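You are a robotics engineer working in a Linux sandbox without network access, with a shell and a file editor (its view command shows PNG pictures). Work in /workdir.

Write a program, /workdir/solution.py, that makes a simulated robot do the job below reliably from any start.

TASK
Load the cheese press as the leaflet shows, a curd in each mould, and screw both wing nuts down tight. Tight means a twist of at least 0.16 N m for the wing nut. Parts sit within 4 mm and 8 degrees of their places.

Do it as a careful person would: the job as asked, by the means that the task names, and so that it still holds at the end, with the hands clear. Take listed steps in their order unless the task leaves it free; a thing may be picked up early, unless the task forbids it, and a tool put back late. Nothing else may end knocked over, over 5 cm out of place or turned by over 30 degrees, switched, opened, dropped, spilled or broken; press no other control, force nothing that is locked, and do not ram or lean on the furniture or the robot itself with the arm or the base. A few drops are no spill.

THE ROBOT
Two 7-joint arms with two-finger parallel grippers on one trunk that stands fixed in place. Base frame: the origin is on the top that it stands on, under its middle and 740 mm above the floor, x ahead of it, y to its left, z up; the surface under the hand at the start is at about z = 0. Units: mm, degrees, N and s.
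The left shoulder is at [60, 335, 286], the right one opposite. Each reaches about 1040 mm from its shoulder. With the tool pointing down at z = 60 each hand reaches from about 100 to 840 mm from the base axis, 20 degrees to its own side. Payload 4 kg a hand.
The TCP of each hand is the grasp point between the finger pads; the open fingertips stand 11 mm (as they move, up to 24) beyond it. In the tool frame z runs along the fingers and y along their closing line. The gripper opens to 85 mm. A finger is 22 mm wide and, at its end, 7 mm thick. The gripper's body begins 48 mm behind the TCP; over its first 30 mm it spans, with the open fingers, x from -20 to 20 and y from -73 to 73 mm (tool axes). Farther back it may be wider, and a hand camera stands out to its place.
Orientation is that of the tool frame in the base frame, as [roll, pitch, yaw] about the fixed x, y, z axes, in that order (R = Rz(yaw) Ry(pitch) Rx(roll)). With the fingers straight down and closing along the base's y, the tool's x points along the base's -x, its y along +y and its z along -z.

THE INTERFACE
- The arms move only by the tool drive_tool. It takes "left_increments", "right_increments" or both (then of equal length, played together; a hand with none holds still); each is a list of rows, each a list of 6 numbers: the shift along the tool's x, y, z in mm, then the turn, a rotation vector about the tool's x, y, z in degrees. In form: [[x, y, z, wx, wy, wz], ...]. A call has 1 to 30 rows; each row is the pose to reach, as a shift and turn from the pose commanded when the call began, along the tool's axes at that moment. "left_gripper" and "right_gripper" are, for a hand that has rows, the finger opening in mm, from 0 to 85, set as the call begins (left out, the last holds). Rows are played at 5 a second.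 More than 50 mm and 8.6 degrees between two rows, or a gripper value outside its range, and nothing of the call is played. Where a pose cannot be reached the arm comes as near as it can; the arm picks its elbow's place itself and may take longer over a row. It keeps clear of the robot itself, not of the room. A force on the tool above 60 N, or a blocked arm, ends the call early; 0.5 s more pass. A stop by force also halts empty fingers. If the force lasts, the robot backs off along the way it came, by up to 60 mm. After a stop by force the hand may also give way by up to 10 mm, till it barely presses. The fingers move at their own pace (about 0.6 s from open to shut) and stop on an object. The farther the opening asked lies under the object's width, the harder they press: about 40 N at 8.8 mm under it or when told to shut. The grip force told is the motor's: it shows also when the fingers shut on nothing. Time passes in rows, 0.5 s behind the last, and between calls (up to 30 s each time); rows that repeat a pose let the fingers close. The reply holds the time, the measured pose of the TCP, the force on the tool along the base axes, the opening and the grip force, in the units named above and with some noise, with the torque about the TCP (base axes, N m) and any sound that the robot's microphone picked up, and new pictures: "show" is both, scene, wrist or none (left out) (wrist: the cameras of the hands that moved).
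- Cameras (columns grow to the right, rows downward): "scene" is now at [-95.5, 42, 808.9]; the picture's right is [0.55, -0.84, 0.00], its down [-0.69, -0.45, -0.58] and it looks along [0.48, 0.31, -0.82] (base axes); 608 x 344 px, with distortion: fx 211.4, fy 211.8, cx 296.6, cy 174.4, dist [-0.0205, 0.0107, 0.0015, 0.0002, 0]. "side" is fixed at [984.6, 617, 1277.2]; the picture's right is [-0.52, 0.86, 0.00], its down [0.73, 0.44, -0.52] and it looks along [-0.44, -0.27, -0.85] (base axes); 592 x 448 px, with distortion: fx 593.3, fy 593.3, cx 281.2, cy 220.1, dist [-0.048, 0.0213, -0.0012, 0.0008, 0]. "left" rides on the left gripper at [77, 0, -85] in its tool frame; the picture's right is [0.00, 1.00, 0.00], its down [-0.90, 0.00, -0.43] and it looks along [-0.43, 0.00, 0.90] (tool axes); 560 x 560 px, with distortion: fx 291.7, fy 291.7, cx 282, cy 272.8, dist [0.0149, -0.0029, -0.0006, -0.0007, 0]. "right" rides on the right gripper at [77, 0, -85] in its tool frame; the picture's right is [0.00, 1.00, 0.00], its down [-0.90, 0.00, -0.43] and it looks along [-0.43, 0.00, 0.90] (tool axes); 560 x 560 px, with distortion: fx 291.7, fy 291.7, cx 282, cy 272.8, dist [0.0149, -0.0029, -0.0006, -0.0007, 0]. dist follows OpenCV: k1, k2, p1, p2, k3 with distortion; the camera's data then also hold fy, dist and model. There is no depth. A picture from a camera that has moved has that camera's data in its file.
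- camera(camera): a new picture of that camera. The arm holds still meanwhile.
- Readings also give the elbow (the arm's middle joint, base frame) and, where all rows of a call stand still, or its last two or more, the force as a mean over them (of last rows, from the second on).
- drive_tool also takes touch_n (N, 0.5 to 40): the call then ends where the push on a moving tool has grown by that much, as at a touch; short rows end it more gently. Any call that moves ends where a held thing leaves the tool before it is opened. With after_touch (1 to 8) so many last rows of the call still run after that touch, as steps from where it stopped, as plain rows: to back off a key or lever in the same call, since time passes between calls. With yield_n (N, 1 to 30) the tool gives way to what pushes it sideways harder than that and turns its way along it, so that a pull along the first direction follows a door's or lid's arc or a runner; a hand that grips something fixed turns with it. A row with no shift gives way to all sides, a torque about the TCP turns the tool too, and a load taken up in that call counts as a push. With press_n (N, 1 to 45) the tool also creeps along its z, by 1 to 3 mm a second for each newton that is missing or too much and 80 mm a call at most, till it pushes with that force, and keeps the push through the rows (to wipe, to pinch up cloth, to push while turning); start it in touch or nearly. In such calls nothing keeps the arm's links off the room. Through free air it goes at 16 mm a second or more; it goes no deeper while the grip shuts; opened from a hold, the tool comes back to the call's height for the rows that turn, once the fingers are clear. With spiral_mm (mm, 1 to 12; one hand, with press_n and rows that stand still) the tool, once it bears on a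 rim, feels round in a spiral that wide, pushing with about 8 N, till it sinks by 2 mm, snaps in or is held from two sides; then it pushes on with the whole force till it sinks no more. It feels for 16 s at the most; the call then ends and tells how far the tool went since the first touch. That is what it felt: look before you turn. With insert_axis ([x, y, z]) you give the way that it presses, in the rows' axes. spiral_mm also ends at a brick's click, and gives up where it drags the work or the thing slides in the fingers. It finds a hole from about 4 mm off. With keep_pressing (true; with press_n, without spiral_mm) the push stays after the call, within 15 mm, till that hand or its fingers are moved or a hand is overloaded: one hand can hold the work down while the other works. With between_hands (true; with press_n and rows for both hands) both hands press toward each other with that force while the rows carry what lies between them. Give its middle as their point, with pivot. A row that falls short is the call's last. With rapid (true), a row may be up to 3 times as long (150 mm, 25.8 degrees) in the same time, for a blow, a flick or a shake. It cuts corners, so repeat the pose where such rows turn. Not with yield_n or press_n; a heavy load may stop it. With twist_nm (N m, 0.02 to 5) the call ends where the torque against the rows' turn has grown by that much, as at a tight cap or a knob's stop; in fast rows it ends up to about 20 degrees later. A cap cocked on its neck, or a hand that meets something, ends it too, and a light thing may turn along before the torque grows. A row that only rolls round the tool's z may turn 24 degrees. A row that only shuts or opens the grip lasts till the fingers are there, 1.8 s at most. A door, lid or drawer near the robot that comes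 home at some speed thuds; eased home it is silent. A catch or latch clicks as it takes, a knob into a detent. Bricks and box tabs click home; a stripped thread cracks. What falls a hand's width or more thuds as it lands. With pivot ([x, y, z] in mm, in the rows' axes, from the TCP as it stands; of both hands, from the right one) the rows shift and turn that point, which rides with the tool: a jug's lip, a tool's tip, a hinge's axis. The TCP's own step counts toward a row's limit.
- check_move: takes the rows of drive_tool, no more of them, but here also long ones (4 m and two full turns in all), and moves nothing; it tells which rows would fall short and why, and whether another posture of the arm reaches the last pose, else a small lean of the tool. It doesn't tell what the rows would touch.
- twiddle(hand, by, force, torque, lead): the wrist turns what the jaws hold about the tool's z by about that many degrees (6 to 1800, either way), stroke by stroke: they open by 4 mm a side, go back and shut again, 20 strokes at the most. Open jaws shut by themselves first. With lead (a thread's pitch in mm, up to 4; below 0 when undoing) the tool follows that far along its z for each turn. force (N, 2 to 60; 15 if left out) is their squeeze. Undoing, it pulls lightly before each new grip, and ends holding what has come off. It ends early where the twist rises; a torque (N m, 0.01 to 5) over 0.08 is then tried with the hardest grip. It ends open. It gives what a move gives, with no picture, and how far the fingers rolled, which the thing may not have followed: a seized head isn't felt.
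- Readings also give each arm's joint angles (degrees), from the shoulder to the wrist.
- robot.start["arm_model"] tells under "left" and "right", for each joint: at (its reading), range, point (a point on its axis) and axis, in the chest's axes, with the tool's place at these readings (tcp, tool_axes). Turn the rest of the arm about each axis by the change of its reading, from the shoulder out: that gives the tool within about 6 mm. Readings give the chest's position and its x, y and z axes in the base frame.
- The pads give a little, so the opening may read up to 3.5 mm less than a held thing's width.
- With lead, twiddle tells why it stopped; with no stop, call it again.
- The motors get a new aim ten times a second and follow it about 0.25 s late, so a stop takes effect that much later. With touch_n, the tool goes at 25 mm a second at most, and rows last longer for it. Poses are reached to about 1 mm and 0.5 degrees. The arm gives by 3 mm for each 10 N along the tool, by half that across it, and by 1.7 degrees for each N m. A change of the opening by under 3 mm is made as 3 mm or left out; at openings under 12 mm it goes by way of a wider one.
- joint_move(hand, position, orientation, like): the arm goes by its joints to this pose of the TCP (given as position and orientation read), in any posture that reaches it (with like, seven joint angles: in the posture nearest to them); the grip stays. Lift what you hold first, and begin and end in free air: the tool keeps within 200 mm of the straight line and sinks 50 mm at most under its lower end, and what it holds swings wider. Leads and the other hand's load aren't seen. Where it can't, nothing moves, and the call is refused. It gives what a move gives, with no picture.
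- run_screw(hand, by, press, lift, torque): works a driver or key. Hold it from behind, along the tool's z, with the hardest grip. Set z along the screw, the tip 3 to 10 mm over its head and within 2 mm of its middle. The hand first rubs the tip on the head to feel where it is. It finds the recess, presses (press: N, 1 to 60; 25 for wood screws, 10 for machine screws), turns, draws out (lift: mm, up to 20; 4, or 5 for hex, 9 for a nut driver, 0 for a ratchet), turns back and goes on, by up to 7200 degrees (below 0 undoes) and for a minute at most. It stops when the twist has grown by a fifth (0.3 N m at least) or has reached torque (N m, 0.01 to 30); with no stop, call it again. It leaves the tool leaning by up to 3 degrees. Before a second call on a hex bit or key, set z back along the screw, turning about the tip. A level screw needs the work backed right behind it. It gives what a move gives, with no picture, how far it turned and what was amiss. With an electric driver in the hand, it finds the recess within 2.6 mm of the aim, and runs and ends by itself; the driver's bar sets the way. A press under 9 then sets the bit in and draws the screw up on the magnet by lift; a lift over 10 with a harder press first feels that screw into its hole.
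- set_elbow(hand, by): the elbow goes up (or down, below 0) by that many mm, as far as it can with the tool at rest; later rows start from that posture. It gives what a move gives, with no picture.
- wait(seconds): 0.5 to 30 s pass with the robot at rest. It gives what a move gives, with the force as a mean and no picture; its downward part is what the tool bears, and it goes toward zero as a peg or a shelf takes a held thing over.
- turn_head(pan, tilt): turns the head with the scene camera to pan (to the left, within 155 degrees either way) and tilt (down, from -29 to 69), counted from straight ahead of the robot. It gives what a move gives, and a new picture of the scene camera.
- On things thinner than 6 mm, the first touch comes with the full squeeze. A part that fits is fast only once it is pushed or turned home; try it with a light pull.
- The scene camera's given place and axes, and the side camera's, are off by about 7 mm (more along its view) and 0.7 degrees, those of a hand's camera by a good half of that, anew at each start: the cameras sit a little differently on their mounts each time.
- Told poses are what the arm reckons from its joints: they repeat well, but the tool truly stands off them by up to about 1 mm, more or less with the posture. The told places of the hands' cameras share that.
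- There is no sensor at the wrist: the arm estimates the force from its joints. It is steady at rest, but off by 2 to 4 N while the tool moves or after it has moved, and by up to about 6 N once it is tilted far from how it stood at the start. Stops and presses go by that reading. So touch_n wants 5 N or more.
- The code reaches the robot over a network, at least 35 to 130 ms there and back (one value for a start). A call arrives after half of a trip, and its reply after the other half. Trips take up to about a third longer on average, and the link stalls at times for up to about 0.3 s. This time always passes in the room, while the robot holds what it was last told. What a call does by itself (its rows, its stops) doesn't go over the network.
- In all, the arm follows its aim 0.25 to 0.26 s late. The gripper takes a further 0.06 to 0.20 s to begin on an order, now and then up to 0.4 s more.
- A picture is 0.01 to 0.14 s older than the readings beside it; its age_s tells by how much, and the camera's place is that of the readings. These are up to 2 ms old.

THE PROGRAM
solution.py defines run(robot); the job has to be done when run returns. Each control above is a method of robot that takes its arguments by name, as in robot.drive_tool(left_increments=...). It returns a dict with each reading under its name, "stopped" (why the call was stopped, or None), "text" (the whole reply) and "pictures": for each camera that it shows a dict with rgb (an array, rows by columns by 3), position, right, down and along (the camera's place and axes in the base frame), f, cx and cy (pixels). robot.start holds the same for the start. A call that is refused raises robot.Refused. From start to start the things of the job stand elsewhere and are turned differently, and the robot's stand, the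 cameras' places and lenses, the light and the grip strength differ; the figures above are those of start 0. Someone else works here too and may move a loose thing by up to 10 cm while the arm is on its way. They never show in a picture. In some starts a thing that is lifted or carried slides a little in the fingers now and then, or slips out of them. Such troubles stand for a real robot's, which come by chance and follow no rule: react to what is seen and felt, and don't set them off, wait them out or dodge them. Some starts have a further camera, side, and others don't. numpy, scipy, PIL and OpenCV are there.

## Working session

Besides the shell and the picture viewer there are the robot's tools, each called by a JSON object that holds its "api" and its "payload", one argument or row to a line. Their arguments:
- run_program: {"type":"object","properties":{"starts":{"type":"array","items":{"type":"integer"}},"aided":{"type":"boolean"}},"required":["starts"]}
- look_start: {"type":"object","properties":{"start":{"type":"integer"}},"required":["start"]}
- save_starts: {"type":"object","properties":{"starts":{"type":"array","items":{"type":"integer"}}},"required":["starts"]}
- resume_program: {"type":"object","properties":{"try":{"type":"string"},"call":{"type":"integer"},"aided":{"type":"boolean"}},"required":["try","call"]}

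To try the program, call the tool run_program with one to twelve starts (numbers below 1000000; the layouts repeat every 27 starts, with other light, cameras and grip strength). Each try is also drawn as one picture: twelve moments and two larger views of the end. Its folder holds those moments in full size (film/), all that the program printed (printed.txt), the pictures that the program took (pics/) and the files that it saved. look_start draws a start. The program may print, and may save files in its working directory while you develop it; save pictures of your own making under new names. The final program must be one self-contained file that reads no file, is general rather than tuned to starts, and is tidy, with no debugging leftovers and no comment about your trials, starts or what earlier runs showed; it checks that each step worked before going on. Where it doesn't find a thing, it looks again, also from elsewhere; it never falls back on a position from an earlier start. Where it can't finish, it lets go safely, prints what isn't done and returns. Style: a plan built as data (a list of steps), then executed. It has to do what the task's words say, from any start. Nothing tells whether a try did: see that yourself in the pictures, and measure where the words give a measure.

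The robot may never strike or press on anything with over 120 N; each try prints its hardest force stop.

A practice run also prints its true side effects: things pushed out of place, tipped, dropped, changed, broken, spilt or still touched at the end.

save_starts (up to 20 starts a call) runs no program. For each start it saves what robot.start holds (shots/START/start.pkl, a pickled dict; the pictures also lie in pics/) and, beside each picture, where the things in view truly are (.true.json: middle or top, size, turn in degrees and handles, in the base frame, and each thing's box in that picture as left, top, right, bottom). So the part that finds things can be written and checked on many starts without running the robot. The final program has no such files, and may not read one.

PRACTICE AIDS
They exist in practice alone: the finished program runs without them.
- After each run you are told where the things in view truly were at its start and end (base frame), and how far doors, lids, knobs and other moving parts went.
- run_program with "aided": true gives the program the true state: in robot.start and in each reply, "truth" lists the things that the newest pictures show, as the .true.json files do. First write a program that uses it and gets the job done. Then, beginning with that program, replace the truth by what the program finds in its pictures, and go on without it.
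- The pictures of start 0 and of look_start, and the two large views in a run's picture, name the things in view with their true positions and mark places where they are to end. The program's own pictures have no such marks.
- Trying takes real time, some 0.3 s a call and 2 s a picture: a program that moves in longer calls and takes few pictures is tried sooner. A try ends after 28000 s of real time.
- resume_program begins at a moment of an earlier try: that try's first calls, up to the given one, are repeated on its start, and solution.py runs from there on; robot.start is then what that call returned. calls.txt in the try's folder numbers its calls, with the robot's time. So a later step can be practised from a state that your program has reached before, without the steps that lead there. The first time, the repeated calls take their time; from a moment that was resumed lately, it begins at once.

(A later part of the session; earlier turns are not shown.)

```bash
cd /workdir && cat src/h_job.py
```

```text
# ---------------------------------------------------------------- handling the parts

ATTEMPTS = 7
FIRST_LOOK = 120.0
TRIES = [(0, 0), (0, 0), (1.3, 0), (-1.3, 0), (0, 1.3), (0, -1.3), (2.6, 0), (-2.6, 0)]
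TIGHT = 0.45


class Job(Bench):
    """Carries out the steps of a plan."""

    def carry_out(self, plan):
        self.survey()
        attempts = dict.fromkeys(plan, 0)
        while pending := [step for step in plan if step.name not in self.scene.placed]:
            step = pending[0]
            attempts[step] += 1
            if attempts[step] > ATTEMPTS:
                raise Trouble(f"the {step.name} could not be fitted")
            try:
                self.advance(step)
            except Trouble as trouble:
                print(f"{step.name}: {trouble}")
                self.recover()
        self.park()

    def advance(self, step):
        """Takes a part to its place, or to a spot on the table from which it can be taken there."""
        if len(self.scene.of(step.kind)) < step.kind.count:
            self.scene.things.append(self.find(step.kind, self.last_seen))
        option = self.planner.choose(step, self.scene.loose(step.kind))
        if not option:
            self.planner.shunned.clear()
            for part in self.scene.loose(step.kind):
                self.track_down(part)
            raise Trouble("no way was found to take it")
        self.pick(option.grasp)
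        if not option.final:
            return self.set_down(option.goal)
        part = self.grasp.part
        self.insert(step, option.goal)
        self.verify(step, part)
        if step.screw:
            self.run_down(step)
        print(f"{step.name}: done")

    @property
    def last_seen(self):
        return self.working.aim[:3, 3] * [1, 1, 0]

    def recover(self):
        """Gets the working hand empty and free after a trouble."""
        arm = self.working
        if self.grasp and self.holding():
            try:
                return self.set_down(self.planner.anywhere(self.grasp))
            except Dropped:
                pass
        if self.grasp:
            grasp, self.grasp = self.grasp, None
            arm.grip(grasp.release)
            self.link.call("wait", seconds=2)

    def holding(self):
        arm, hold = self.working, self.grasp.hold
        return arm.reading("grasp_force") > 1 and max(hold.shut - 0.3, 1.2) < arm.width < hold.width + 4

    def lower(self, goal, touch=7.0):
        """Goes down to the goal, feeling its way. Returns how far over it something stopped the hand."""
        arm, height = self.working, np.inf
        while height - arm.aim[2, 3] > 1.5:
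            height = arm.aim[2, 3]
            stopped = arm.play(straight(arm.aim, goal, 5), touch_n=touch)
            if stopped and "left the tool" in stopped:
                raise Dropped("it slipped out of the fingers")
            if not stopped or arm.aim[2, 3] < goal[2, 3] + 1:
                break
        return arm.aim[2, 3] - goal[2, 3]

    def pick(self, grasp):
        """Looks at the part from close by, grips it and lifts it."""
        arm, part, views = grasp.arm, grasp.part, []
        high = self.planner.headroom(arm, grasp.pose, grasp.opening, FIRST_LOOK)
        self.travel(arm, shifted(grasp.pose, max(high, HOVER) * UP), grasp.opening)
        for lift in (None, HOVER):
            if lift:
                arm.move(shifted(grasp.pose, lift * UP), 25)
            views.append(self.look())
            before = part.pose
            if not self.scene.refine(part, views[-1:], (8, 5, 3, 2)):
                part.pose = before
                self.track_down(part)
                raise Trouble("it was not where it had been")
            self.scene.refine(part, views)
            grasp = grasp.following(before)
        arm.move(shifted(grasp.pose, grasp.depth * UP), 15)
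        arm.settle()
        if self.lower(grasp.pose) > 2.5:
            self.planner.shun(arm, grasp.pose)
            arm.move(shifted(arm.aim, HOVER * UP), 15)
            raise Trouble("the fingers met something on their way down")
        arm.settle()
        arm.grip(grasp.hold.shut)
        if part.kind is CURD and arm.reading("grasp_force") < 2.6:
            arm.grip(grasp.hold.shut + 4)
            arm.grip(grasp.hold.shut - 1.3)
        self.grasp = grasp
        if not self.holding():
            self.grasp = None
            self.planner.shun(arm, grasp.pose)
            arm.grip(grasp.opening)
            arm.move(shifted(arm.aim, HOVER * UP), 15)
            raise Trouble("the fingers did not get hold of it")
        self.scene.things.remove(part)
        self.reference = self.look()
        arm.move(shifted(arm.aim, LIFT * UP), 10)

    def check_hold(self):
        """Sees how the part sits between the fingers now. Returns the view."""
        if not self.holding():
            raise Dropped("it slipped out of the fingers")
        view, load = self.look(), self.grasp.load
        close = view.from_tool()
        fit([load], [close], (), (4, 0.3, 4, 0.7, 6, 0.7), (10, 7, 4, 3, 2))
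        if load.score > 3:
            self.grasp.held = load.pose
            view.load = [Thing(load.kind, view.tool @ load.pose)]
        return view

    def let_go(self, lift):
        """Opens the fingers, notes where the part was left and goes straight up."""
        arm, grasp = self.working, self.grasp
        grasp.part.pose = arm.pose @ grasp.held
        self.scene.things.append(grasp.part)
        self.grasp = None
        arm.grip(grasp.release)
        arm.move(shifted(arm.aim, lift * UP), 12)

    def set_down(self, goal):
        """Sets the held part on the table."""
        arm, grasp = self.working, self.grasp
        landing = goal @ grasp.held
        self.travel(arm, shifted(goal, LIFT * UP))
        self.check_hold()
        goal = self.planner.landing(grasp, landing)
        arm.move(shifted(goal, 10 * UP), 10)
        self.lower(goal)
        self.let_go(HOVER)
        part = grasp.part
        if part.tilt < 50:
            part.pose = part.kind.resting(UPRIGHT, *part.middle[:2], bearing(part.pose[:3, 0]))

    def check_press(self, step, view):
        """Fits the press to the view, and then what the part goes onto."""
        scene = self.scene
        for thing in dict.fromkeys([scene.placed["base"], scene.placed[step.onto]]):
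            seen = replace(thing)
            fit([seen], [view], scene.besides(thing), (3, 3, 0.01, 0.01, 0.01, 1.5), (5, 3, 2, 2))
            if seen.score > 0.35:
                scene.relocate(thing, seen.pose)

    def insert(self, step, goal):
        """Brings the held part over its place, lowers it there and lets go."""
        arm, grasp = self.working, self.grasp
        self.travel(arm, shifted(goal, step.over * UP))
        self.check_press(step, self.check_hold())
        close = (step.entry - step.fall + 7) * UP
        for ahead, sideways in TRIES:
            arm.move(shifted(self.planner.aimed(step, grasp, goal), close), 10)
            self.check_press(step, self.check_hold())
            goal = self.planner.aimed(step, grasp, goal)
            heading = heading_and_lean(goal)[0]
            goal = shifted(goal, ahead * level(heading) + sideways * level(heading + 90))
            arm.move(shifted(goal, close), 10)
            arm.settle()
            if self.start_thread(goal) if step.screw else self.lower(goal) < step.give:
                self.check_hold()
                return self.let_go(step.over + 15)
            arm.move(shifted(goal, close), 10)
        raise Trouble("it would not go in")

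    def verify(self, step, part):
        """Checks in a picture that the part sits at its place."""
        seat = self.planner.seat(step)
        part.pose = pose_of(seat[:3, 3], turn(bearing(part.pose[:3, 0]) * UP))
        view = self.look()
        fit([part], [view], self.scene.besides(part), (3, 3, 0.01, 0.01, 0.01, 10), (5, 3, 2, 2))
        self.scene.placed[step.name] = part

    def start_thread(self, goal):
        """Sets the nut on the rod, gives it most of a turn and tries it with a light pull."""
        arm = self.working
        self.lower(shifted(goal, -4 * UP), 5)
        axis = (arm.aim @ self.grasp.held)[:3, 3]
        turns = np.arange(7.5, START_TURN + 1, 7.5)
        arm.follow([nudged(arm.aim, axis, np.r_[np.zeros(5), -angle]) for angle in turns], press_n=5)
        pulls = []
        for lift in (1.5, 3.0):
            arm.follow([shifted(arm.aim, lift * UP)], rest=3)
            pulls.append(-arm.reading("ft_force")[2])
        if pulls[1] - pulls[0] > 3.5:
            arm.follow([shifted(arm.aim, -3 * UP)])
            return True
        arm.follow([nudged(arm.aim, axis, np.r_[np.zeros(5), angle]) for angle in turns])
        return False

    def run_down(self, step):
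        """Screws the nut down stroke by stroke, with the fingers astride its hub, and tightens it."""
        nut = self.scene.placed[step.name]
        place = np.r_[nut.pose[:2, 3], self.planner.seat(step)[2, 3] + 1 + fingertip(STRADDLE)]
        arm, start = self.planner.turning_start(place, self.working)
        if arm is not self.working or np.linalg.norm(arm.aim[:2, 3] - place[:2]) > 10:
            self.travel(arm, shifted(tool_pose(place, bearing(nut.pose[:3, 0])), 40 * UP), CLEAR_OF_WINGS)
        arm.grip(CLEAR_OF_WINGS)
        heading = heading_and_lean(arm.aim)[0]
        arm.move(tool_pose(place, heading), 10)
        at = wrap(start - 140 - heading) + 140
        wings = (start - bearing(nut.pose[:3, 0]) + 10) % 180
        for stroke in range(18):
            arm.roll(wings - at, 22)
            arm.grip(STRADDLE)
            if arm.roll(STROKE - wings, 20 if stroke < 6 else 8, twist_nm=0.35) and self.tighten():
                break
            at = wrap(start - 140 - heading_and_lean(arm.aim)[0]) + 140
            arm.grip(CLEAR_OF_WINGS)
            arm.aim = tool_pose(place, start - at)
            wings = max(0, (at - 28 + 10) % 180 - 10)
        else:
            raise Trouble("the nut does not come tight")
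        arm.roll(-10, 5)
        nut.pose = pose_of(np.r_[place[:2], 209], turn((heading_and_lean(arm.aim)[0] + 28) * UP))
        arm.grip(CLEAR_OF_WINGS)
        arm.move(shifted(arm.aim, 45 * UP), 15)

    def tighten(self):
        """Turns on in small steps till the twist at rest says that the nut is tight."""
        arm = self.working
        for _ in range(16):
            if arm.reading("wrist_torque")[2] > TIGHT:
                return True
            arm.roll(1.5, 1.5, rest=3)
        return False

    def give_up(self):
        """Leaves the table with empty hands."""
        with suppress(Trouble):
            self.recover()
        with suppress(Trouble):
            self.working.grip(85)
            self.park()


def run(robot):
    job = Job(robot)
    try:
        job.carry_out(PLAN)
    except Trouble as trouble:
        job.give_up()
        undone = [step.name for step in PLAN if step.name not in job.scene.placed]
        print(f"Stopped: {trouble}. Not done: {', '.join(undone) or 'the last check of the nuts'}.")
    else:
        print("The press is loaded and both wing nuts are tight.")
```

```bash
cd /workdir && cat src/c_shapes.py src/g_bench.py
```

```text
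# ---------------------------------------------------------------- the shapes of things

def disc(radius, x=0.0, y=0.0, sides=36):
    return level(np.arange(sides) * 360 / sides)[:, :2] * radius / np.cos(np.pi / sides) + [x, y]


def oblong(half_x, half_y, x=0.0, y=0.0, corner=0.0):
    signs = np.array([[1, -1], [1, 1], [-1, 1], [-1, -1]])
    if corner:
        arcs = level(np.linspace(-90, 0, 4) + np.arange(0, 360, 90)[:, None])[..., :2]
        return (signs[:, None] * [half_x - corner, half_y - corner] + corner * arcs).reshape(-1, 2) + [x, y]
    return signs * [half_x, half_y] + np.array([x, y])


class Solid:
    """A convex prism, perhaps with holes. Its edges are sampled as a point and the normals of the two faces."""

    def __init__(self, outline, low, high, holes=(), edges="all", place=np.eye(4), spacing=6.0, bevel=0.0, paint=None):
        a = np.c_[outline, np.zeros(len(outline))]
        b = np.roll(a, -1, axis=0)
        sides = unit(np.cross(b - a, UP))
        self.corners = carry(place, np.r_[a + low * UP, a + high * UP])
        self.normals = np.r_[sides, [UP, -UP]] @ place[:3, :3].T
        self.offsets = (self.corners @ self.normals.T).max(0)
        self.middle = (self.corners.min(0) + self.corners.max(0)) / 2
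        self.radius = np.linalg.norm(self.corners - self.middle, axis=1).max()
        self.holes, self.skin, self.paint = holes, 0.4 + bevel, paint
        lines = [(p + high * UP, q + high * UP, UP, n) for p, q, n in zip(a, b, sides)] if edges != "none" else []
        if edges == "all":
            lines += [(p + low * UP, q + low * UP, -UP, n) for p, q, n in zip(a, b, sides)]
            lines += [(p + low * UP, p + high * UP, m, n) for p, m, n in zip(a, np.roll(sides, 1, axis=0), sides)]
        samples = []
        for p, q, m, n in lines:
            count = int(np.ceil(np.linalg.norm(q - p) / spacing))
            inset = bevel * (m + n) * (m @ n < 0.5)
            samples += [(p + (q - p) * (i + 0.5) / count - inset, m, n) for i in range(count)]
        self.edges = np.reshape(samples, (-1, 3, 3)) @ place[:3, :3].T
        self.edges[:, 0] += place[:3, 3]
        for hole in holes:
            rims = hole.edges[np.abs(hole.edges[:, 1] @ place[:3, 2]) > 0.9]
            self.edges = np.r_[self.edges, rims * np.array([1, 1, -1])[:, None]]

    def distance(self, points):
        distance = (points @ self.normals.T - self.offsets).max(-1)
        for hole in self.holes:
            distance = np.maximum(distance, -hole.bore_distance(points))
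        return distance

    def bore(self):
        """The faces of a hole, which is open at its top."""
        return np.delete(self.normals, -2, axis=0), np.delete(self.offsets, -2)

    def bore_distance(self, points):
        normals, offsets = self.bore()
        return (points @ normals.T - offsets).max(-1)

    def hides(self, origin, points):
        def passage(normals, offsets):
            rate = (points - origin) @ normals.T
            share = (offsets - normals @ origin) / np.where(rate == 0, 1e-9, rate)
            return np.where(rate < 0, share, 0).max(1), np.minimum(np.where(rate >= 0, share, 1).min(1), 1)

        enter, leave = passage(self.normals, self.offsets - self.skin)
        hidden = enter < leave
        for hole in self.holes:
            normals, offsets = hole.bore()
            first, last = passage(normals, offsets + 0.4)
            hidden &= (first > enter) | (last < leave)
        return hidden


def tube(outer, inner, low, high, floor=None, edges="all", x=0.0):
    bore = Solid(disc(inner, x), low if floor is None else floor, high, edges=edges if floor is None else "top")
    return Solid(disc(outer, x), low, high, [bore], edges)


UPRIGHT, ON_SIDE, UPSIDE_DOWN = np.eye(3), turn([0, 90, 0]), turn([0, 180, 0])


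@dataclass(eq=False)
class Kind:
    """A kind of thing, in its own axes, with the origin in the middle of its underside."""
    name: str
    paint: str
    solids: list
    rests: list             # ways to lie: a rotation, the height of what is seen best, and the paint there
    period: float = 0.0     # the turn about its own z after which it looks the same; 0 if it is round
    count: int = 1
    reversible: bool = False

    @cached_property
    def corners(self):
        return np.concatenate([solid.corners for solid in self.solids])

    @cached_property
    def middle(self):
        return (self.corners.min(0) + self.corners.max(0)) / 2

    @cached_property
    def radius(self):
        return np.linalg.norm(self.corners - self.middle, axis=1).max()

    @cached_property
    def exposed(self):
        points = np.concatenate([solid.edges[:, 0] for solid in self.solids])
        return sum(solid.distance(points) < 0.2 for solid in self.solids) < 2

    @cached_property
    def edges(self):
        return np.concatenate([solid.edges for solid in self.solids])[self.exposed]

    @cached_property
    def edge_tones(self):
        return np.array([TONES[solid.paint or self.paint] for solid in self.solids for _ in solid.edges])[self.exposed]

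    def resting(self, rotation, x, y, yaw, support=0.0):
        rotation = turn(yaw * UP) @ rotation
        middle = rotation @ self.middle
        return pose_of([x - middle[0], y - middle[1], support - (self.corners @ rotation[2]).min()], rotation)


@dataclass(eq=False)
class Thing:
    kind: Kind
    pose: np.ndarray
    score: float = 0.0      # the share of its edges that the pictures show
    look: float = 1.0       # how well its paint and outline matched in the search

    @property
    def middle(self):
        return carry(self.pose, self.kind.middle)

    @property
    def axis(self):
        return self.pose[:3, 2]

    @property
    def tilt(self):
        return float(np.degrees(np.arccos(np.clip(self.axis[2], -1, 1))))

    @property
    def corners(self):
        return carry(self.pose, self.kind.corners)

    def reversed(self):
        return Thing(self.kind, nudged(self.pose, self.middle, np.r_[0, 0, 0, 180 * self.pose[:3, 0]]), self.score, self.look)

    def distance(self, points, within=60.0):
        """How far the points lie from the thing; exact enough up to the given distance."""
        points = carry(inverse(self.pose), points)
        distance = np.full(points.shape[:-1], within, float)
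        for solid in self.kind.solids:
            near = np.linalg.norm(points - solid.middle, axis=-1) < solid.radius + within
            if near.any():
                distance[near] = np.minimum(distance[near], solid.distance(points[near]))
        return distance

    def hides(self, origin, points):
        hidden = np.zeros(len(points), bool)
        if np.linalg.norm(np.cross(unit(points - origin), self.middle - origin), axis=1).min() < self.kind.radius:
            back = inverse(self.pose)
            for solid in self.kind.solids:
                hidden |= solid.hides(carry(back, origin), carry(back, points))
        return hidden


ROD_X, ROD_TOP, MOULD_X = 112.0, 217.0, 40.0
WING = np.array([[9.5, 5], [20, 10], [24, 19], [20.5, 24], [15, 24], [8.5, 12.5]])
SHEET = pose_of([0, -96, 0], turn([62, 0, 0]))

BASE = Kind("press base", "wood", [
    Solid(oblong(140, 70), 0, 35, spacing=8, bevel=0.3),
    *[Solid(disc(4, x, sides=16), 35, ROD_TOP, edges="none") for x in (-ROD_X, ROD_X)],
    *[Solid(disc(11, x, sides=24), 35, 39, edges="top", paint="bare") for x in (-ROD_X, ROD_X)],
], [(UPRIGHT, 35, "wood")], period=180)
TRAY = Kind("whey tray", "steel", [
    Solid(oblong(85, 45, corner=8), 0, 20, [Solid(oblong(82.3, 42.3, corner=5.3), 4, 20, edges="top")],
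          edges="top", bevel=0.4),
], [(UPRIGHT, 20, "ridge")], period=180)
MOULD = Kind("mould", "white", [tube(29, 26, 0, 70, floor=4)],
             [(UPRIGHT, 70, "ridge"), (ON_SIDE, 29, "white"), (UPSIDE_DOWN, 70, "white")], count=2)
CURD = Kind("curd", "white", [Solid(disc(24), 0, 54, bevel=1)], [(UPRIGHT, 54, "white"), (ON_SIDE, 24, "cream")], count=2, reversible=True)
FOLLOWER = Kind("follower", "blue", [Solid(disc(25), 0, 12), Solid(disc(11.8), 12, 44)],
                [(UPRIGHT, 12, "blue"), (turn([0, 112, 0]), 20, "blue"), (UPSIDE_DOWN, 40, "blue")], count=2)
BAR = Kind("pressing bar", "red", [
    Solid(oblong(130, 18), 0, 20, [Solid(disc(6, x, sides=16), 0, 20, edges="top") for x in (-ROD_X, ROD_X)],
          spacing=8, bevel=0.3),
], [(UPRIGHT, 20, "red"), (turn([90, 0, 0]), 36, "red")], period=180, reversible=True)
SPRING = Kind("spring", "coil", [tube(9, 6.7, 0, 38.7)], [(UPRIGHT, 38.7, "ridge"), (ON_SIDE, 9, "busy")], count=2, reversible=True)
WASHER = Kind("washer", "white", [tube(14, 5.2, 0, 8)], [(UPRIGHT, 8, "white"), (ON_SIDE, 14, "white")], count=2, reversible=True)
NUT = Kind("wing nut", "brass", [
    Solid(disc(9.5, sides=24), 0, 12.5),
    *[Solid(WING, -2.2, 2.2, place=pose_of(rotation=turn([0, 0, yaw]) @ turn([90, 0, 0])), spacing=3) for yaw in (0, 180)],
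], [(turn([90, 0, 0]), 10, "brass"), (UPRIGHT, 14, "brass"), (UPSIDE_DOWN, 14, "brass")], period=180, count=2)
SLATE = Kind("slate", "slate", [Solid(oblong(80, 40), 0, 8, edges="top")], [(UPRIGHT, 8, "slate")], period=180)
PEG_BOARD = Kind("peg board", "wood", [
    Solid(oblong(105, 28), 0, 8, edges="top"),
    *[Solid(disc(4.5, x, sides=8), 8, 24, edges="none") for x in (-75, -25, 25, 75)],
], [(UPRIGHT, 8, "wood")], period=180)
LEAFLET = Kind("leaflet", "white", [
    Solid(oblong(210, 148.5, y=148.5), -3, 0, edges="top", place=SHEET, spacing=15),
    Solid([[-92, 0], [97, 0], [44, 258]], -170, 170, edges="none", place=pose_of(rotation=turn([0, 0, 90]) @ turn([90, 0, 0]))),
], [(UPRIGHT, 0, "covered")], period=180)
MAST = Kind("mast", "", [
    Solid(disc(48, sides=16), 0, 90, edges="none"),
    Solid(oblong(85, 28, x=-30), 85, 135, edges="none"),
    Solid(oblong(20, 18), 0, 520, edges="none", place=pose_of([5, 0, 125], turn([0, -6, 0]))),
], [])
COLUMN = Kind("column", "", [Solid(disc(55, sides=16), 0, 350, edges="none")], [])


# ---------------------------------------------------------------- travelling, looking and searching

# Wrist radius, azimuth toward the other arm, twist and lean of the views from which the table is surveyed.
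SURVEY = [(380, -35, 0, 0), (400, -30, -70, 15), (470, -30, 0, 25), (470, -4, 0, 25), (470, 22, 0, 25),
          (560, 0, 0, 40), (560, 25, 0, 40), (450, 48, 0, 25), (380, 68, 0, 0), (400, 35, 110, 0),
          (380, 38, 0, 0), (400, 35, -100, 0), (380, 0, 0, 0)]
SURVEY_HEIGHT, SEARCH_HEIGHT = 315.0, 265.0


class Bench:
    """The arms and cameras at the table. One arm works at a time, while the other is parked."""

    def __init__(self, robot):
        self.link = Link(robot)
        self.arms = [Arm(self.link, side) for side in ("left", "right")]
        self.eyes = {"left": Eye(3, 0.4), "right": Eye(3, 0.4), "scene": Eye(7, 0.7)}
        self.scene = Scene([arm.shoulder for arm in self.arms])
        self.planner = Planner(self.scene, self.arms)
        self.working = self.arms[0]
        self.grasp = None

    def look(self):
        """A new view from the working hand."""
        arm = self.working
        view = View(self.link.call("camera", camera=arm.side)["pictures"][arm.side], self.eyes[arm.side], arm.pose)
        if self.grasp:
            view.load = [Thing(self.grasp.part.kind, arm.pose @ self.grasp.held)]
        return view

    def travel(self, arm, goal, opening=None):
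        """Takes the hand to the goal by a free way, with what it holds."""
        if arm is not self.working:
            self.park()
            self.working = arm
        grasp = self.grasp
        opening = grasp.hold.width if grasp else opening or arm.opening
        poses = self.planner.route(arm, arm.aim, goal, opening, grasp and grasp.load)
        if not grasp and (arm.strain() > 30 or not arm.would_reach(poses)):
            self.park()
            poses = self.planner.route(arm, arm.aim, goal, opening)
        if not arm.would_reach(poses):
            self.planner.shun(arm, goal)
            raise Trouble(f"the {arm.side} arm cannot follow its way")
        arm.cruise(poses, None if grasp else opening)

    def rise(self, height):
        """Lifts the working hand straight up toward this height, as far as there is room."""
        arm = self.working
        lift = self.planner.headroom(arm, arm.aim, arm.opening, height - arm.aim[2, 3])
        if lift > 0:
            arm.move(shifted(arm.aim, lift * UP), 25)

    def park(self):
        """Takes the working arm out of the way and restores its posture."""
        arm = self.working
        if np.linalg.norm(arm.aim[:3, 3] - arm.parking[:3, 3]) > 10:
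            try:
                arm.cruise(self.planner.route(arm, arm.aim, arm.parking, arm.opening))
            except Trouble:
                arm.play(straight(arm.aim, shifted(arm.aim, max(0, SURVEY_HEIGHT - arm.aim[2, 3]) * UP), 25), touch_n=12)
                if arm.aim[2, 3] < SEARCH_HEIGHT:
                    raise
                arm.swing_to(arm.parking)
        if arm.strain() > 12:
            arm.swing_to(arm.parking)

    def round_of_views(self, twist=0.0):
        """Views from high over the whole table, as far as it is seen to reach."""
        views = []
        for arm in self.arms:
            self.park()
            self.working, first = arm, len(views)
            for radius, azimuth, turned, lean in SURVEY:
                pose = arm.from_polar([radius, -arm.mirror * azimuth, SURVEY_HEIGHT, -arm.mirror * (turned + twist), lean])
                if len(views) > first:
                    chart = Chart(views, *TABLE_BOUNDS, self.scene.robot, cell=10)
                    if chart.at(chart.inside_table(), pose[:3, 3]) < -40:
                        continue
                if self.planner.room(arm, pose, 85) > 0:
                    arm.play(arm.arc(arm.aim, pose), 85, rest=2)
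                    views.append(self.look())
            arm.play(arm.arc(arm.aim, arm.parking))
        return views

    def survey(self):
        """Finds the press and all its parts."""
        for arm in self.arms:
            arm.move(shifted(arm.aim, max(0, 370 - arm.aim[2, 3]) * UP))
            arm.swing_to(arm.parking)
        views = [View(self.link.call("turn_head", pan=0, tilt=60)["pictures"]["scene"], self.eyes["scene"])]
        for twist in (0, 35):
            views += self.round_of_views(twist)
            self.scene.take_stock(views, self.eyes.values())
            if not self.scene.missing():
                break
        if not self.scene.of(BASE):
            raise Trouble("the press base was not found")
        self.scene.placed["base"] = self.scene.of(BASE)[0]

    def views_of(self, point, count):
        """Views of a place from different sides."""
        views = []
        for arm, pose in self.planner.viewpoints(point, self.working, SEARCH_HEIGHT):
            if len(views) < count and all(np.linalg.norm(view.tool[:2, 3] - pose[:2, 3]) > 110 for view in views):
                with suppress(Trouble):
                    self.travel(arm, pose, 85)
                    views.append(self.look())
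        return views

    def find(self, kind, around, instead=None):
        """Looks for a thing, first round a place and then ever farther."""
        self.rise(SEARCH_HEIGHT)
        views = []
        for stage, (radius, least) in enumerate([(160, 0.35), (330, 0.3), (900, 0.25), (900, LEAST_MERIT)]):
            if stage == 0:
                views += self.views_of(around, 3)
            elif stage == 1:
                places = around * [1, 1, 0] + 170 * level(np.arange(0, 360, 72))
                views += [view for place in places[self.scene.on_table(places) > 0] for view in self.views_of(place, 1)]
            else:
                views += self.round_of_views(35 * (stage - 2))
            found = self.scene.search(kind, views, around, radius, instead)
            if found and merit(found) > least:
                return found
        raise Trouble(f"the {kind.name} was not found")

    def track_down(self, thing):
        """Finds a thing that is no longer where it was."""
        print(f"looking for the {thing.kind.name}")
        self.scene.relocate(thing, self.find(thing.kind, thing.middle, thing).pose)
```

```bash
cd /workdir && cat src/d_vision.py src/e_scene.py
```

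```text
# ---------------------------------------------------------------- seeing

# Colours are told against the table's: ranges of log brightness, of log(red / green) and of log(blue / green).
COLOURS = {
    "table": [(-0.3, 0.15), (-0.012, 0.012), (-0.012, 0.012)],
    "white": [(0.38, 9.0), (-0.06, 0.03), (-0.13, 0.03)],
    "cream": [(0.0, 9.0), (-0.04, 0.05), (-0.22, -0.07)],
    "blue": [(-1.2, 0.5), (-1.0, -0.25), (0.22, 1.0)],
    "brass": [(-1.3, 0.7), (0.03, 0.45), (-2.0, -0.42)],
    "red": [(-0.8, 0.0), (0.22, 0.4), (-0.27, -0.1)],
    "wood": [(-0.05, 0.35), (0.08, 0.18), (-0.3, -0.17)],
    "slate": [(-0.8, -0.4), (-0.1, -0.045), (0.06, 0.13)],
}
COLOUR_FADE = (0.18, 0.04, 0.05)

# What grows from the background into a thing: weights for brightness, red, blue and fine texture.
TONES = {"white": (1.7, 0, 0, 0), "steel": (3.0, 0, 0, 0), "coil": (2.0, 0, 0, 0.9), "blue": (0, -1.3, 1.3, 0),
         "brass": (0, 0, -1.8, 0), "red": (0, 3.6, 0, 0), "wood": (0, 2.0, -3.3, 0), "slate": (-2.4, 0, 0, 0),
         "bare": (1.0, -1.5, 2.0, 0)}


def blur(image, sigma):
    return cv2.GaussianBlur(image, (0, 0), sigma)


class Eye:
    """What is learnt about one camera: how it sits on its mount, and the colour it gives the table."""

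    def __init__(self, shift, twist):
        self.mount, self.slack, self.tints = np.eye(4), np.repeat([float(shift), twist], 3), np.zeros((80, 80))

    def note(self, logs):
        logs = logs[(logs[..., 0] > 4.4) & (logs[..., 0] < 5.3)]
        self.tints += np.histogram2d(logs[:, 1], logs[:, 2], 80, [(-0.16, 0.16)] * 2)[0]

    def tint(self):
        return (np.array(np.unravel_index(blur(self.tints, 1).argmax(), self.tints.shape)) + 0.5) * 0.004 - 0.16


class View:
    """A picture without distortion, and the camera that took it."""

    def __init__(self, picture, eye, tool=None):
        self.lens = np.array([[picture["f"], 0, picture["cx"]], [0, picture.get("fy", picture["f"]), picture["cy"]], [0, 0, 1]])
        self.rgb = cv2.undistort(np.ascontiguousarray(picture["rgb"]), self.lens, np.array(picture.get("dist", np.zeros(5)), float))
        u, _, v = np.linalg.svd(np.array([picture["right"], picture["down"], picture["along"]], float).T)
        self.told, self.eye, self.tool, self.on_hand = pose_of(picture["position"], u @ v), eye, tool, tool is not None
        self.up, self.shadowed, self.load, self.zoom = UP, 0.1, [], float(np.clip(380 / self.told[2, 3], 1, 2.5))
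        eye.note(blur(self.logs(), 2)[::3, ::3])

    def logs(self):
        logs = np.log(blur(self.rgb.astype(np.float32), 0.6) + 4)
        return np.stack([logs.mean(-1), logs[..., 0] - logs[..., 1], logs[..., 2] - logs[..., 1]], -1)

    @property
    def pose(self):
        return self.told @ self.eye.mount

    @cached_property
    def tones(self):
        """Log brightness, redness and blueness against the table's, and fine texture."""
        tint, colours = self.eye.tint(), self.logs()
        logs = blur(colours, 2)[::3, ::3].reshape(-1, 3)
        table = logs[(np.abs(logs[:, 1:] - tint) < 0.008).all(1) & (logs[:, 0] > 4.4)]
        colours -= np.array([np.percentile(table[:, 0], 55) if len(table) > 600 else 4.93, *tint], np.float32)
        return np.dstack([colours, np.clip(3 * blur(self.ridges(colours), 1.5 * self.zoom), 0, 1)])

    def ridges(self, colours):
        """How much each pixel lies on a thin, bright, grey line."""
        brightness = blur(colours[..., 0], 0.4 * self.zoom)
        probe = cv2.getStructuringElement(cv2.MORPH_ELLIPSE, (2 * int(3 * self.zoom) + 1,) * 2)
        lines = brightness - cv2.morphologyEx(brightness, cv2.MORPH_OPEN, probe)
        return np.clip(lines / 0.15 - 0.15, 0, 1) * np.clip(2 - np.abs(colours[..., 2]) / 0.1, 0, 1)

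    @cached_property
    def clear(self):
        """Where the picture shows the room and not the gripper or its own border."""
        covered = np.zeros(self.rgb.shape[:2], np.uint8)
        if self.on_hand:
            dark = ((self.tones[..., 0] < -0.8) & (np.abs(self.tones[..., 1:3]) < 0.16).all(-1)).astype(np.uint8)
            dark[:int(0.55 * len(dark))] = 0
            labels = cv2.connectedComponents(cv2.morphologyEx(dark, cv2.MORPH_OPEN, np.ones((3, 3))))[1]
            covered = np.isin(labels, np.setdiff1d(labels[-12], 0)).astype(np.uint8)
            covered = cv2.morphologyEx(covered, cv2.MORPH_CLOSE, np.ones((17, 17)))
        covered[self.rgb.max(-1) == 0] = 1
        covered[[0, -1]] = covered[:, [0, -1]] = 1
        return cv2.dilate(covered, np.ones((7, 7))) == 0

    def paint(self, name):
        """How much each pixel looks like this paint, from 0 to 1."""
        if name not in COLOURS:
            return self.ridges(self.tones) if name == "ridge" else self.tones[..., 3]
        outside = [np.maximum(low - tone, tone - high) / fade
                   for tone, (low, high), fade in zip(cv2.split(self.tones), COLOURS[name], COLOUR_FADE)]
        return np.clip(1 - np.max(outside, axis=0), 0, 1)

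    def from_tool(self):
        """The same view with all places told in the axes of the tool that carries the camera."""
        view = copy(self)
        view.tones, view.clear, view.told = self.tones, self.clear, inverse(self.tool) @ self.told
        view.up, view.shadowed, view.load = self.tool[2, :3], 0.6, []
        return view

    def project(self, points):
        """The pixels of the points, and the points in the camera's axes."""
        local = carry(inverse(self.pose), points)
        return local[..., :2] / np.maximum(local[..., 2:], 1) * np.diag(self.lens)[:2] + self.lens[:2, 2], local

    def shows(self, points):
        pixels, local = self.project(points)
        return (sample(self.clear.view(np.uint8), pixels) > 0) & (local[..., 2] > 30)

    def worth(self, hiders):
        """How much each pixel tells about what lies on the table, from 0 to 255."""
        columns, rows = np.meshgrid(*[np.arange(n, dtype=np.float32) for n in self.clear.shape[::-1]])
        x, y = (columns - self.lens[0, 2]) / self.lens[0, 0], (rows - self.lens[1, 2]) / self.lens[1, 1]
        up = self.pose[2, :3]
        steepness = -(x * up[0] + y * up[1] + up[2]) / np.sqrt(x * x + y * y + 1)
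        worth = (255 * np.clip(2 * steepness - 0.8, 0, 1) * self.clear).astype(np.uint8)
        for thing in hiders:
            for solid in thing.kind.solids:
                shares = np.linspace(0, 1, 12)[:, None, None]
                low, high = np.split(carry(thing.pose, solid.corners), 2)
                pixels, local = self.project(np.concatenate([*(low + shares * (high - low)),
                                                             *(low + shares * (np.roll(low, 1, axis=0) - low)),
                                                             *(high + shares * (np.roll(high, 1, axis=0) - high))]))
                if (local[:, 2] > 20).sum() > 2:
                    cv2.fillConvexPoly(worth, cv2.convexHull(pixels[local[:, 2] > 20].astype(np.int32)), 0)
        return worth


def sample(image, pixels):
    shape = pixels.shape[:-1]
    grid = np.clip(pixels, -9, 9999).astype(np.float32).reshape(-1, shape[-1] if shape else 1, 2)
    return cv2.remap(image, grid, None, cv2.INTER_LINEAR).reshape(shape + image.shape[2:])


class Chart:
    """Several views, laid over each other as seen from straight above."""

    def __init__(self, views, low, high, hiders=(), cell=2.0):
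        self.views, self.low, self.cell, self.layers = views, np.array(low, float), cell, {}
        self.size = tuple(int(n) for n in (np.array(high) - self.low) / cell)
        self.worths, self.painted = [view.worth(hiders) for view in views], {}

    def layer(self, paint, height):
        """How much the views agree on the paint at this height."""
        if paint == "covered":
            return np.clip(1.5 - 3 * self.layer("table", height), 0, 1)
        if (paint, height) not in self.layers:
            total = np.zeros(self.size[::-1] + (2,), np.float32)
            plane = np.array([[self.cell, 0, self.low[0]], [0, self.cell, self.low[1]], [0, 0, height], [0, 0, 1]])
            if paint not in self.painted:
                self.painted = {paint: [np.dstack([(view.paint(paint) * worth + 0.5).astype(np.uint8), worth])
                                        for view, worth in zip(self.views, self.worths)]}
            for view, image in zip(self.views, self.painted[paint]):
                total += cv2.warpPerspective(image, view.lens @ inverse(view.pose)[:3] @ plane, self.size,
                                             flags=cv2.INTER_LINEAR | cv2.WARP_INVERSE_MAP)
            self.layers[paint, height] = total[..., 0] / (total[..., 1] + 75)
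        return self.layers[paint, height]

    def at(self, layer, points):
        return sample(layer, (np.asarray(points)[..., :2] - self.low) / self.cell)

    def vacant(self, things):
        """The cells that none of these things stands on."""
        taken = np.zeros(self.size[::-1], np.uint8)
        for thing in things:
            cv2.fillConvexPoly(taken, cv2.convexHull(((thing.corners[:, :2] - self.low) / self.cell).astype(np.int32)), 1)
        return taken == 0

    def table(self):
        """The cells within the table's outline."""
        seen = cv2.morphologyEx((self.layer("table", 0) > 0.5).astype(np.uint8), cv2.MORPH_OPEN, np.ones((5, 5)))
        _, labels, stats, _ = cv2.connectedComponentsWithStats(seen)
        outline = cv2.convexHull(cv2.findNonZero((labels == 1 + stats[1:, cv2.CC_STAT_AREA].argmax()).astype(np.uint8)))
        return cv2.fillConvexPoly(np.zeros_like(seen), outline, 1) > 0

    def inside_table(self):
        """How far each cell lies inside the table's outline."""
        table = self.table().astype(np.uint8)
        return self.cell * (cv2.distanceTransform(table, cv2.DIST_L2, 5) - cv2.distanceTransform(1 - table, cv2.DIST_L2, 5))

    def stencil(self, kind, pose, paint):
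        """Positive where the thing shows its paint from above, negative around and in its holes."""
        fine = self.cell / 4
        half = 4 * int((kind.radius + 14) / self.cell)
        body = np.zeros((2 * half + 4, 2 * half + 4), np.uint8)

        def fill(solid, value):
            corners = carry(pose, solid.corners)[:, :2] / fine + half + 1.5
            cv2.fillConvexPoly(body, cv2.convexHull(np.round(corners * 8).astype(np.int32)), value, shift=3)

        for solid in kind.solids:
            fill(solid, 1)
        around = cv2.distanceTransform(1 - body, cv2.DIST_L2, 3) * fine
        if pose[2, 2] > 0.9:
            for hole in (hole for solid in kind.solids for hole in solid.holes):
                fill(hole, 0)
        gap = cv2.distanceTransform(1 - body, cv2.DIST_L2, 3) * fine
        blank = (gap > 1.5) & (np.maximum(around, gap) < (5 if paint == "ridge" else 12))
        stencil = (body / body.sum() - blank / blank.sum()).astype(np.float32)
        return 16 * cv2.resize(stencil, None, fx=0.25, fy=0.25, interpolation=cv2.INTER_AREA)

    def guesses(self, kind, rest, support, count, where=None):
        """The likeliest places for a thing that lies in this way."""
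        rotation, height, paint = rest
        layer = self.layer(paint, height + support)
        level_axis = abs(rotation[2, 2]) < 0.9
        span = 360 if level_axis else kind.period
        yaws = np.arange(0, span, min(15, (80 if paint == "ridge" else 160) * self.cell / kind.radius)) if span else [0.0]
        best, best_yaw = np.full(layer.shape, -1, np.float32), np.zeros(layer.shape, np.float32)
        for yaw in yaws:
            score = cv2.filter2D(layer, -1, self.stencil(kind, kind.resting(rotation, 0, 0, yaw), paint),
                                 borderType=cv2.BORDER_CONSTANT)
            best_yaw[score > best] = yaw
            best = np.maximum(best, score)
        found = []
        if where is not None:
            best[~where] = -1
        for _ in range(count):
            _, score, _, (column, row) = cv2.minMaxLoc(best)
            if score > 0.1:
                x, y = self.low + self.cell * np.array([column, row])
                found.append(Thing(kind, kind.resting(rotation, x, y, best_yaw[row, column], support), look=score))
            cv2.circle(best, (column, row), int(min(kind.radius, 40) / self.cell), -1, -1)
        return found


def trace(thing, view, others, reach):
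    """Looks for the thing's edges near where they should be. For each visible sample it returns the point,
    how its pixel moves across the edge per mm, the offset found in pixels, the edge's strength and its trust."""
    origin, rotation = view.pose[:3, 3], thing.pose[:3, :3]
    points, first, second = np.moveaxis(thing.kind.edges @ rotation.T, 1, 0)
    points = points + thing.pose[:3, 3]
    sight = unit(origin - points)
    facing = [(normal * sight).sum(1) for normal in (first, second)]
    outline = (facing[0] > 0) != (facing[1] > 0)
    shading = (first - second) @ view.up
    crease = (np.minimum(*facing) > 0) & (np.abs(shading) > 0.5) & (np.abs((first * second).sum(1)) < 0.5)
    keep = np.flatnonzero((outline | crease) & view.shows(points))
    for other in [thing, *view.load, *others]:
        if len(keep):
            keep = keep[~other.hides(origin, points[keep])]
    if len(keep) < 6:
        return None
    points, first, second, outline, shading = (a[keep] for a in (points, first, second, outline, shading))
    inward = np.where(outline[:, None], -first - second, np.where(shading[:, None] > 0, -second, -first))
    across = unit(np.cross(np.cross(first, second), sight[keep]))
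    across *= np.sign((across * inward).sum(1))[:, None]
    pixels, local = view.project(points)
    normal = across @ view.pose[:3, :2]
    rate = across * (view.lens[0, 0] / local[:, 2] / np.linalg.norm(normal, axis=1))[:, None]
    offsets = np.arange(-reach - 1.5, reach + 1.6, 0.5)
    profiles = sample(view.tones, pixels[:, None] + unit(normal)[:, None] * offsets[:, None])
    profiles[..., 0] = np.exp(profiles[..., 0])
    tone = np.where(outline[:, None], thing.kind.edge_tones[keep], TONES["steel"])
    profiles = (profiles * tone[:, None]).sum(-1)
    slopes, offsets = profiles[:, 4:] - profiles[:, :-4], offsets[2:-2]
    before, middle, after = slopes[:, :-2], slopes[:, 1:-1], slopes[:, 2:]
    peaks = np.where((middle >= before) & (middle > after), np.clip(middle, 0, 0.6), 0)
    best = np.arange(len(keep)), (peaks * np.exp(-0.5 * (offsets[1:-1] / reach) ** 2)).argmax(1)
    bend = np.maximum(2 * middle[best] - before[best] - after[best], 1e-6)
    offset = offsets[1:-1][best[1]] + np.clip(0.25 * (after[best] - before[best]) / bend, -0.25, 0.25)
    underneath = np.minimum(first @ view.up, second @ view.up) < -0.8
    return points, rate, offset, np.clip((peaks[best] - 0.04) / 0.2, 0, 1), np.where(underneath, view.shadowed, 1)


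ON_LEVEL = (30, 30, 0.01, 0.01, 0.01, 30)
LOOSE = (30, 30, 6, 15, 15, 30)


def fit(things, views, others=(), slack=LOOSE, reaches=(5, 3, 2, 2), eyes=(), axes=np.eye(3), as_one=False):
    """Moves the things, and the given eyes on their mounts, till their edges lie on those in the views.
    slack tells how far a thing may shift along and turn about the axes. Sets each thing's score."""
    leaders = {thing: things[0] if as_one else thing for thing in things}
    blocks = {item: slice(6 * i, 6 * i + 6) for i, item in enumerate([*dict.fromkeys(leaders.values()), *eyes])}
    both = np.kron(np.eye(2), axes)
    stiffness = np.kron(np.eye(len(blocks)), both @ np.diag(np.array(slack, float) ** -2) @ both.T)
    moved = np.zeros(6 * len(blocks))
    for eye in eyes:
        stiffness[blocks[eye], blocks[eye]] = np.diag(eye.slack ** -2)
        moved[blocks[eye]] = np.r_[eye.mount[:3, 3], Rotation.from_matrix(eye.mount[:3, :3]).as_rotvec(degrees=True)]
    for reach in reaches:
        matrix, vector = stiffness.copy(), -stiffness @ moved
        pivots = {thing: leader.middle for thing, leader in leaders.items()}
        for thing, leader in leaders.items():
            hiders, agreed, seen = [t for t in [*things, *others] if t is not thing], 0.0, 8.0
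            for view in views:
                traced = trace(thing, view, hiders, reach)
                if traced is None:
                    continue
                points, rate, offset, strength, trust = traced
                rows = np.zeros((len(points), len(moved)))
                rows[:, blocks[leader]] = np.c_[rate, np.radians(np.cross(points - pivots[thing], rate))]
                if view.eye in blocks:
                    lever = np.radians(np.cross(points - view.pose[:3, 3], rate))
                    rows[:, blocks[view.eye]] = -np.c_[rate @ view.pose[:3, :3], lever @ view.pose[:3, :3]]
                weight = strength * trust / (1 + (offset / (0.3 * reach)) ** 2) * min(1, 40 / trust.sum()) * 2
                matrix += rows.T @ (rows * weight[:, None])
                vector += rows.T @ (offset * weight)
                agreed += (strength * trust * np.clip(2.5 - 1.25 * np.abs(offset), 0, 1)).sum()
                seen += trust.sum()
            thing.score = agreed / seen
        step = np.linalg.solve(matrix, vector)
        moved += step
        for thing, leader in leaders.items():
            thing.pose = nudged(thing.pose, pivots[thing], step[blocks[leader]])
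        for eye in eyes:
            eye.mount = eye.mount @ pose_of(step[blocks[eye]][:3], turn(step[blocks[eye]][3:]))


# ---------------------------------------------------------------- what stands where

SMALL_PARTS = (FOLLOWER, CURD, MOULD, NUT, WASHER, SPRING)
BOARDS = (SLATE, PEG_BOARD)
LEAST_MERIT = 0.17
TABLE_BOUNDS = (-200, -1000), (1300, 1000)


def clash(thing, others):
    """How deep the thing would reach into the others."""
    depth, points = -1.0, np.r_[thing.corners, [thing.middle]]
    for other in others:
        apart = np.linalg.norm(other.middle - thing.middle)
        if other.kind is thing.kind and apart < 0.8 * thing.kind.radius:
            return np.inf
        if apart < other.kind.radius + thing.kind.radius:
            depth = max(depth, -other.distance(points, 1).min(), -thing.distance(other.middle[None], 1)[0])
    return depth


def merit(thing):
    return thing.score * thing.look


def rock(thing, views, others):
    """Tries whether the thing fits the views better when it leans on something."""
    views = [view for view in views if view.shows(thing.corners).any()]
    top = np.r_[thing.middle[:2], thing.corners[:, 2].max()]
    tries = [replace(thing, pose=nudged(thing.pose, top, np.r_[0, 0, 2, 18 * level(way)])) for way in range(0, 360, 60)]
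    for other in tries:
        fit([other], views, others, LOOSE, (5, 3, 2, 2))
        other.score -= 0.02
    return max([thing, *tries], key=merit)


def spot(kind, chart, others, where, rests=None, supports=(0.0,), slack=ON_LEVEL, reaches=(5, 3, 2, 2)):
    """Things of this kind in the chart's views, the likeliest first."""
    guesses = [guess for rest in rests or kind.rests for support in supports
               for guess in chart.guesses(kind, rest, support, kind.count + 1, where)]
    guesses = [guess for guess in sorted(guesses, key=lambda guess: -guess.look) if clash(guess, others) < 9][:10]
    for guess in guesses:
        fit([guess], [view for view in chart.views if view.shows(guess.corners).any()], others, slack, reaches)
    found = []
    for guess in sorted(guesses, key=merit, reverse=True):
        if len(found) < kind.count and merit(guess) > LEAST_MERIT / 2 and clash(guess, found) < 4.5:
            if slack is LOOSE and kind in SMALL_PARTS and (guess.score < 0.7 or 5 < guess.tilt % 90 < 85):
                guess = rock(guess, chart.views, others)
            if merit(guess) > LEAST_MERIT and clash(guess, [*others, *found]) < 4.5:
                found.append(guess.reversed() if kind.reversible and guess.tilt > 90 else guess)
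    return found


class Scene:
    """All that is known to stand on the table."""

    def __init__(self, shoulders):
        self.robot = [Thing(MAST, np.eye(4))] + [Thing(COLUMN, pose_of(shoulder * [1, 1, 0])) for shoulder in shoulders]
        self.things, self.placed, self.grid, self.margin = [], {}, Chart([], *TABLE_BOUNDS, cell=4), None

    def of(self, *kinds):
        return [thing for thing in self.things if thing.kind in kinds]

    def loose(self, *kinds):
        return [thing for thing in self.of(*kinds) if thing not in self.placed.values()]

    def besides(self, *things):
        return [thing for thing in self.robot + self.things if thing not in things]

    def missing(self):
        return [kind for kind in (BASE, TRAY, BAR, *SMALL_PARTS) if len(self.of(kind)) < kind.count]

    def on_table(self, points):
        """How far inside the table's edge the points lie."""
        return self.grid.at(self.margin, points)

    def take_stock(self, views, eyes):
        """Finds everything in a round of views, and learns on the way how the cameras sit."""
        self.things = []
        near = [view for view in views if view.on_hand]
        chart = Chart(near, *TABLE_BOUNDS, self.robot, self.grid.cell)
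        table, self.margin = chart.table(), chart.inside_table()
        for kind in (BASE, BAR, FOLLOWER, *BOARDS):
            guesses = chart.guesses(kind, kind.rests[0], 0, kind.count, table & chart.vacant(self.things))
            self.things += [guess for guess in guesses if guess.look > 0.35]
        fit(self.things, views, self.robot, ON_LEVEL, (14, 10, 6, 4, 3, 2), eyes)
        self.things = [thing for thing in self.things if thing.score > 0.35]
        apart = cv2.erode(chart.vacant(self.of(BASE, BAR, PEG_BOARD)).astype(np.uint8), np.ones((31, 31))) > 0
        leaflets = [Thing(LEAFLET, nudged(guess.pose, guess.middle, np.r_[np.zeros(5), yaw]))
                    for guess in chart.guesses(LEAFLET, LEAFLET.rests[0], 0, 2, table & apart) for yaw in (0, 180)]
        for leaflet in leaflets:
            fit([leaflet], views, self.robot, ON_LEVEL, (20, 12, 8, 5, 3))
        self.things = self.of(BASE, *BOARDS) + [leaflet for leaflet in sorted(leaflets, key=merit)[-1:] if leaflet.score > 0.3]
        cells = chart.low + chart.cell * np.argwhere(table)[:, ::-1]
        chart = Chart(near, cells.min(0), cells.max(0), self.robot + self.of(LEAFLET))
        table = chart.table()
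        for kind in (BAR, *SMALL_PARTS[:-1], TRAY, SPRING):
            where = table & chart.vacant([thing for thing in self.things if thing.kind not in BOARDS])
            self.things += spot(kind, chart, self.besides(), where, kind.rests[:2 if kind in SMALL_PARTS else 1],
                                (0, 8) if kind in SMALL_PARTS else (0,), LOOSE)
        flat = [thing for thing in self.things if self.lay_flat(thing) and thing.kind not in (SPRING, NUT, LEAFLET)]
        fit(flat, views, self.besides(*flat), ON_LEVEL, (3, 2, 2), eyes)
        for thing in self.of(*SMALL_PARTS):
            self.refine(thing, near)

    def heights(self, thing):
        """The heights of the level surfaces that the thing could rest on."""
        heights = [0.0]
        for other in self.besides(thing, *self.robot):
            for solid in other.kind.solids if other.tilt < 5 else ():
                top = carry(other.pose, solid.corners)[:, 2].max()
                if other.distance(np.array([[*thing.middle[:2], top - 1]]))[0] < 0:
                    heights.append(top)
                heights += [carry(other.pose, hole.corners)[:, 2].min() for hole in solid.holes
                            if hole.bore_distance(carry(inverse(other.pose), thing.middle)) < 0]
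        return np.array(heights)

    def lay_flat(self, thing):
        """Sets the thing exactly on what it rests on, unless it seems to lean on something."""
        lying = 45 < thing.tilt < 135
        axis = unit(thing.axis * ([1, 1, 0] if lying else UP))
        if axis @ thing.axis < 0.9 or (lying and thing.kind is FOLLOWER):
            return False
        flat = Thing(thing.kind, nudged(thing.pose, thing.middle, np.r_[0, 0, 0, np.degrees(np.cross(thing.axis, axis))]))
        gaps = self.heights(thing) - flat.corners[:, 2].min()
        flat.pose = shifted(flat.pose, gaps[np.abs(gaps).argmin()] * UP)
        outline = carry(flat.pose, flat.kind.edges[:, 0]) * [1, 1, 0] + 4 * UP
        alone = all(other.distance(outline, 5.0).min() > 3 for other in self.besides(thing))
        rise = flat.corners[:, 2] - thing.corners[:, 2]
        if alone or (np.ptp(rise) < 5.5 and abs(rise.mean()) < 3):
            thing.pose = flat.pose
        return thing.pose is flat.pose

    def refine(self, thing, views, reaches=(3, 2, 2)):
        """Fits a loose thing to the views. Returns whether they show it."""
        others = self.besides(thing)
        if self.lay_flat(thing):
            rolls = thing.kind is NUT and thing.tilt > 45
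            fit([thing], views, others, (30, 30, 0.01, 10 if rolls else 0.01, 0.01, 30), reaches,
                axes=turn(bearing(thing.axis) * UP))
        else:
            fit([thing], views, others, (30, 30, 1, 4, 4, 30), reaches)
            lowest = thing.corners[:, 2].min()
            if lowest < 5:
                thing.pose = shifted(thing.pose, -lowest * UP)
                fit([thing], views, others, (30, 30, 0.01, 0.3, 0.3, 30), reaches)
        return thing.score > (0.25 if thing.kind is SPRING else 0.4)

    def relocate(self, thing, pose):
        """Notes a new pose of a thing. What is fitted to the press goes along with its base."""
        if thing.kind is BASE:
            if pose[:3, 0] @ thing.pose[:3, 0] < 0:
                pose = pose @ pose_of(rotation=turn(180 * UP))
            for part in self.placed.values():
                if part is not thing:
                    part.pose = pose @ inverse(thing.pose) @ part.pose
        thing.pose = pose

    def search(self, kind, views, around, radius, instead=None):
        """Looks for a thing of this kind that isn't among the known ones, in any way that it may have come to rest."""
        chart = Chart(views, around[:2] - radius, around[:2] + radius, self.robot + self.of(LEAFLET))
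        cells = chart.low + chart.cell * np.stack(np.meshgrid(*map(np.arange, chart.size)), -1)
        where = self.on_table(cells) > 0
        others = self.besides(instead, *(self.placed.values() if kind is BASE else ()))
        found = spot(kind, chart, others, where, None, (0, 8), LOOSE if kind is not BASE else ON_LEVEL, (8, 5, 3, 2))
        on_press = where & ~chart.vacant(self.of(BASE))
        if on_press.any() and kind is not BASE:
            tops = {round(thing.corners[:, 2].max() / 6) * 6 for thing in self.placed.values() if thing.kind is not BASE}
            found += spot(kind, chart, others, on_press, None, (37, *tops), LOOSE, (8, 5, 3, 2))
        return max(found, key=merit, default=None)
```

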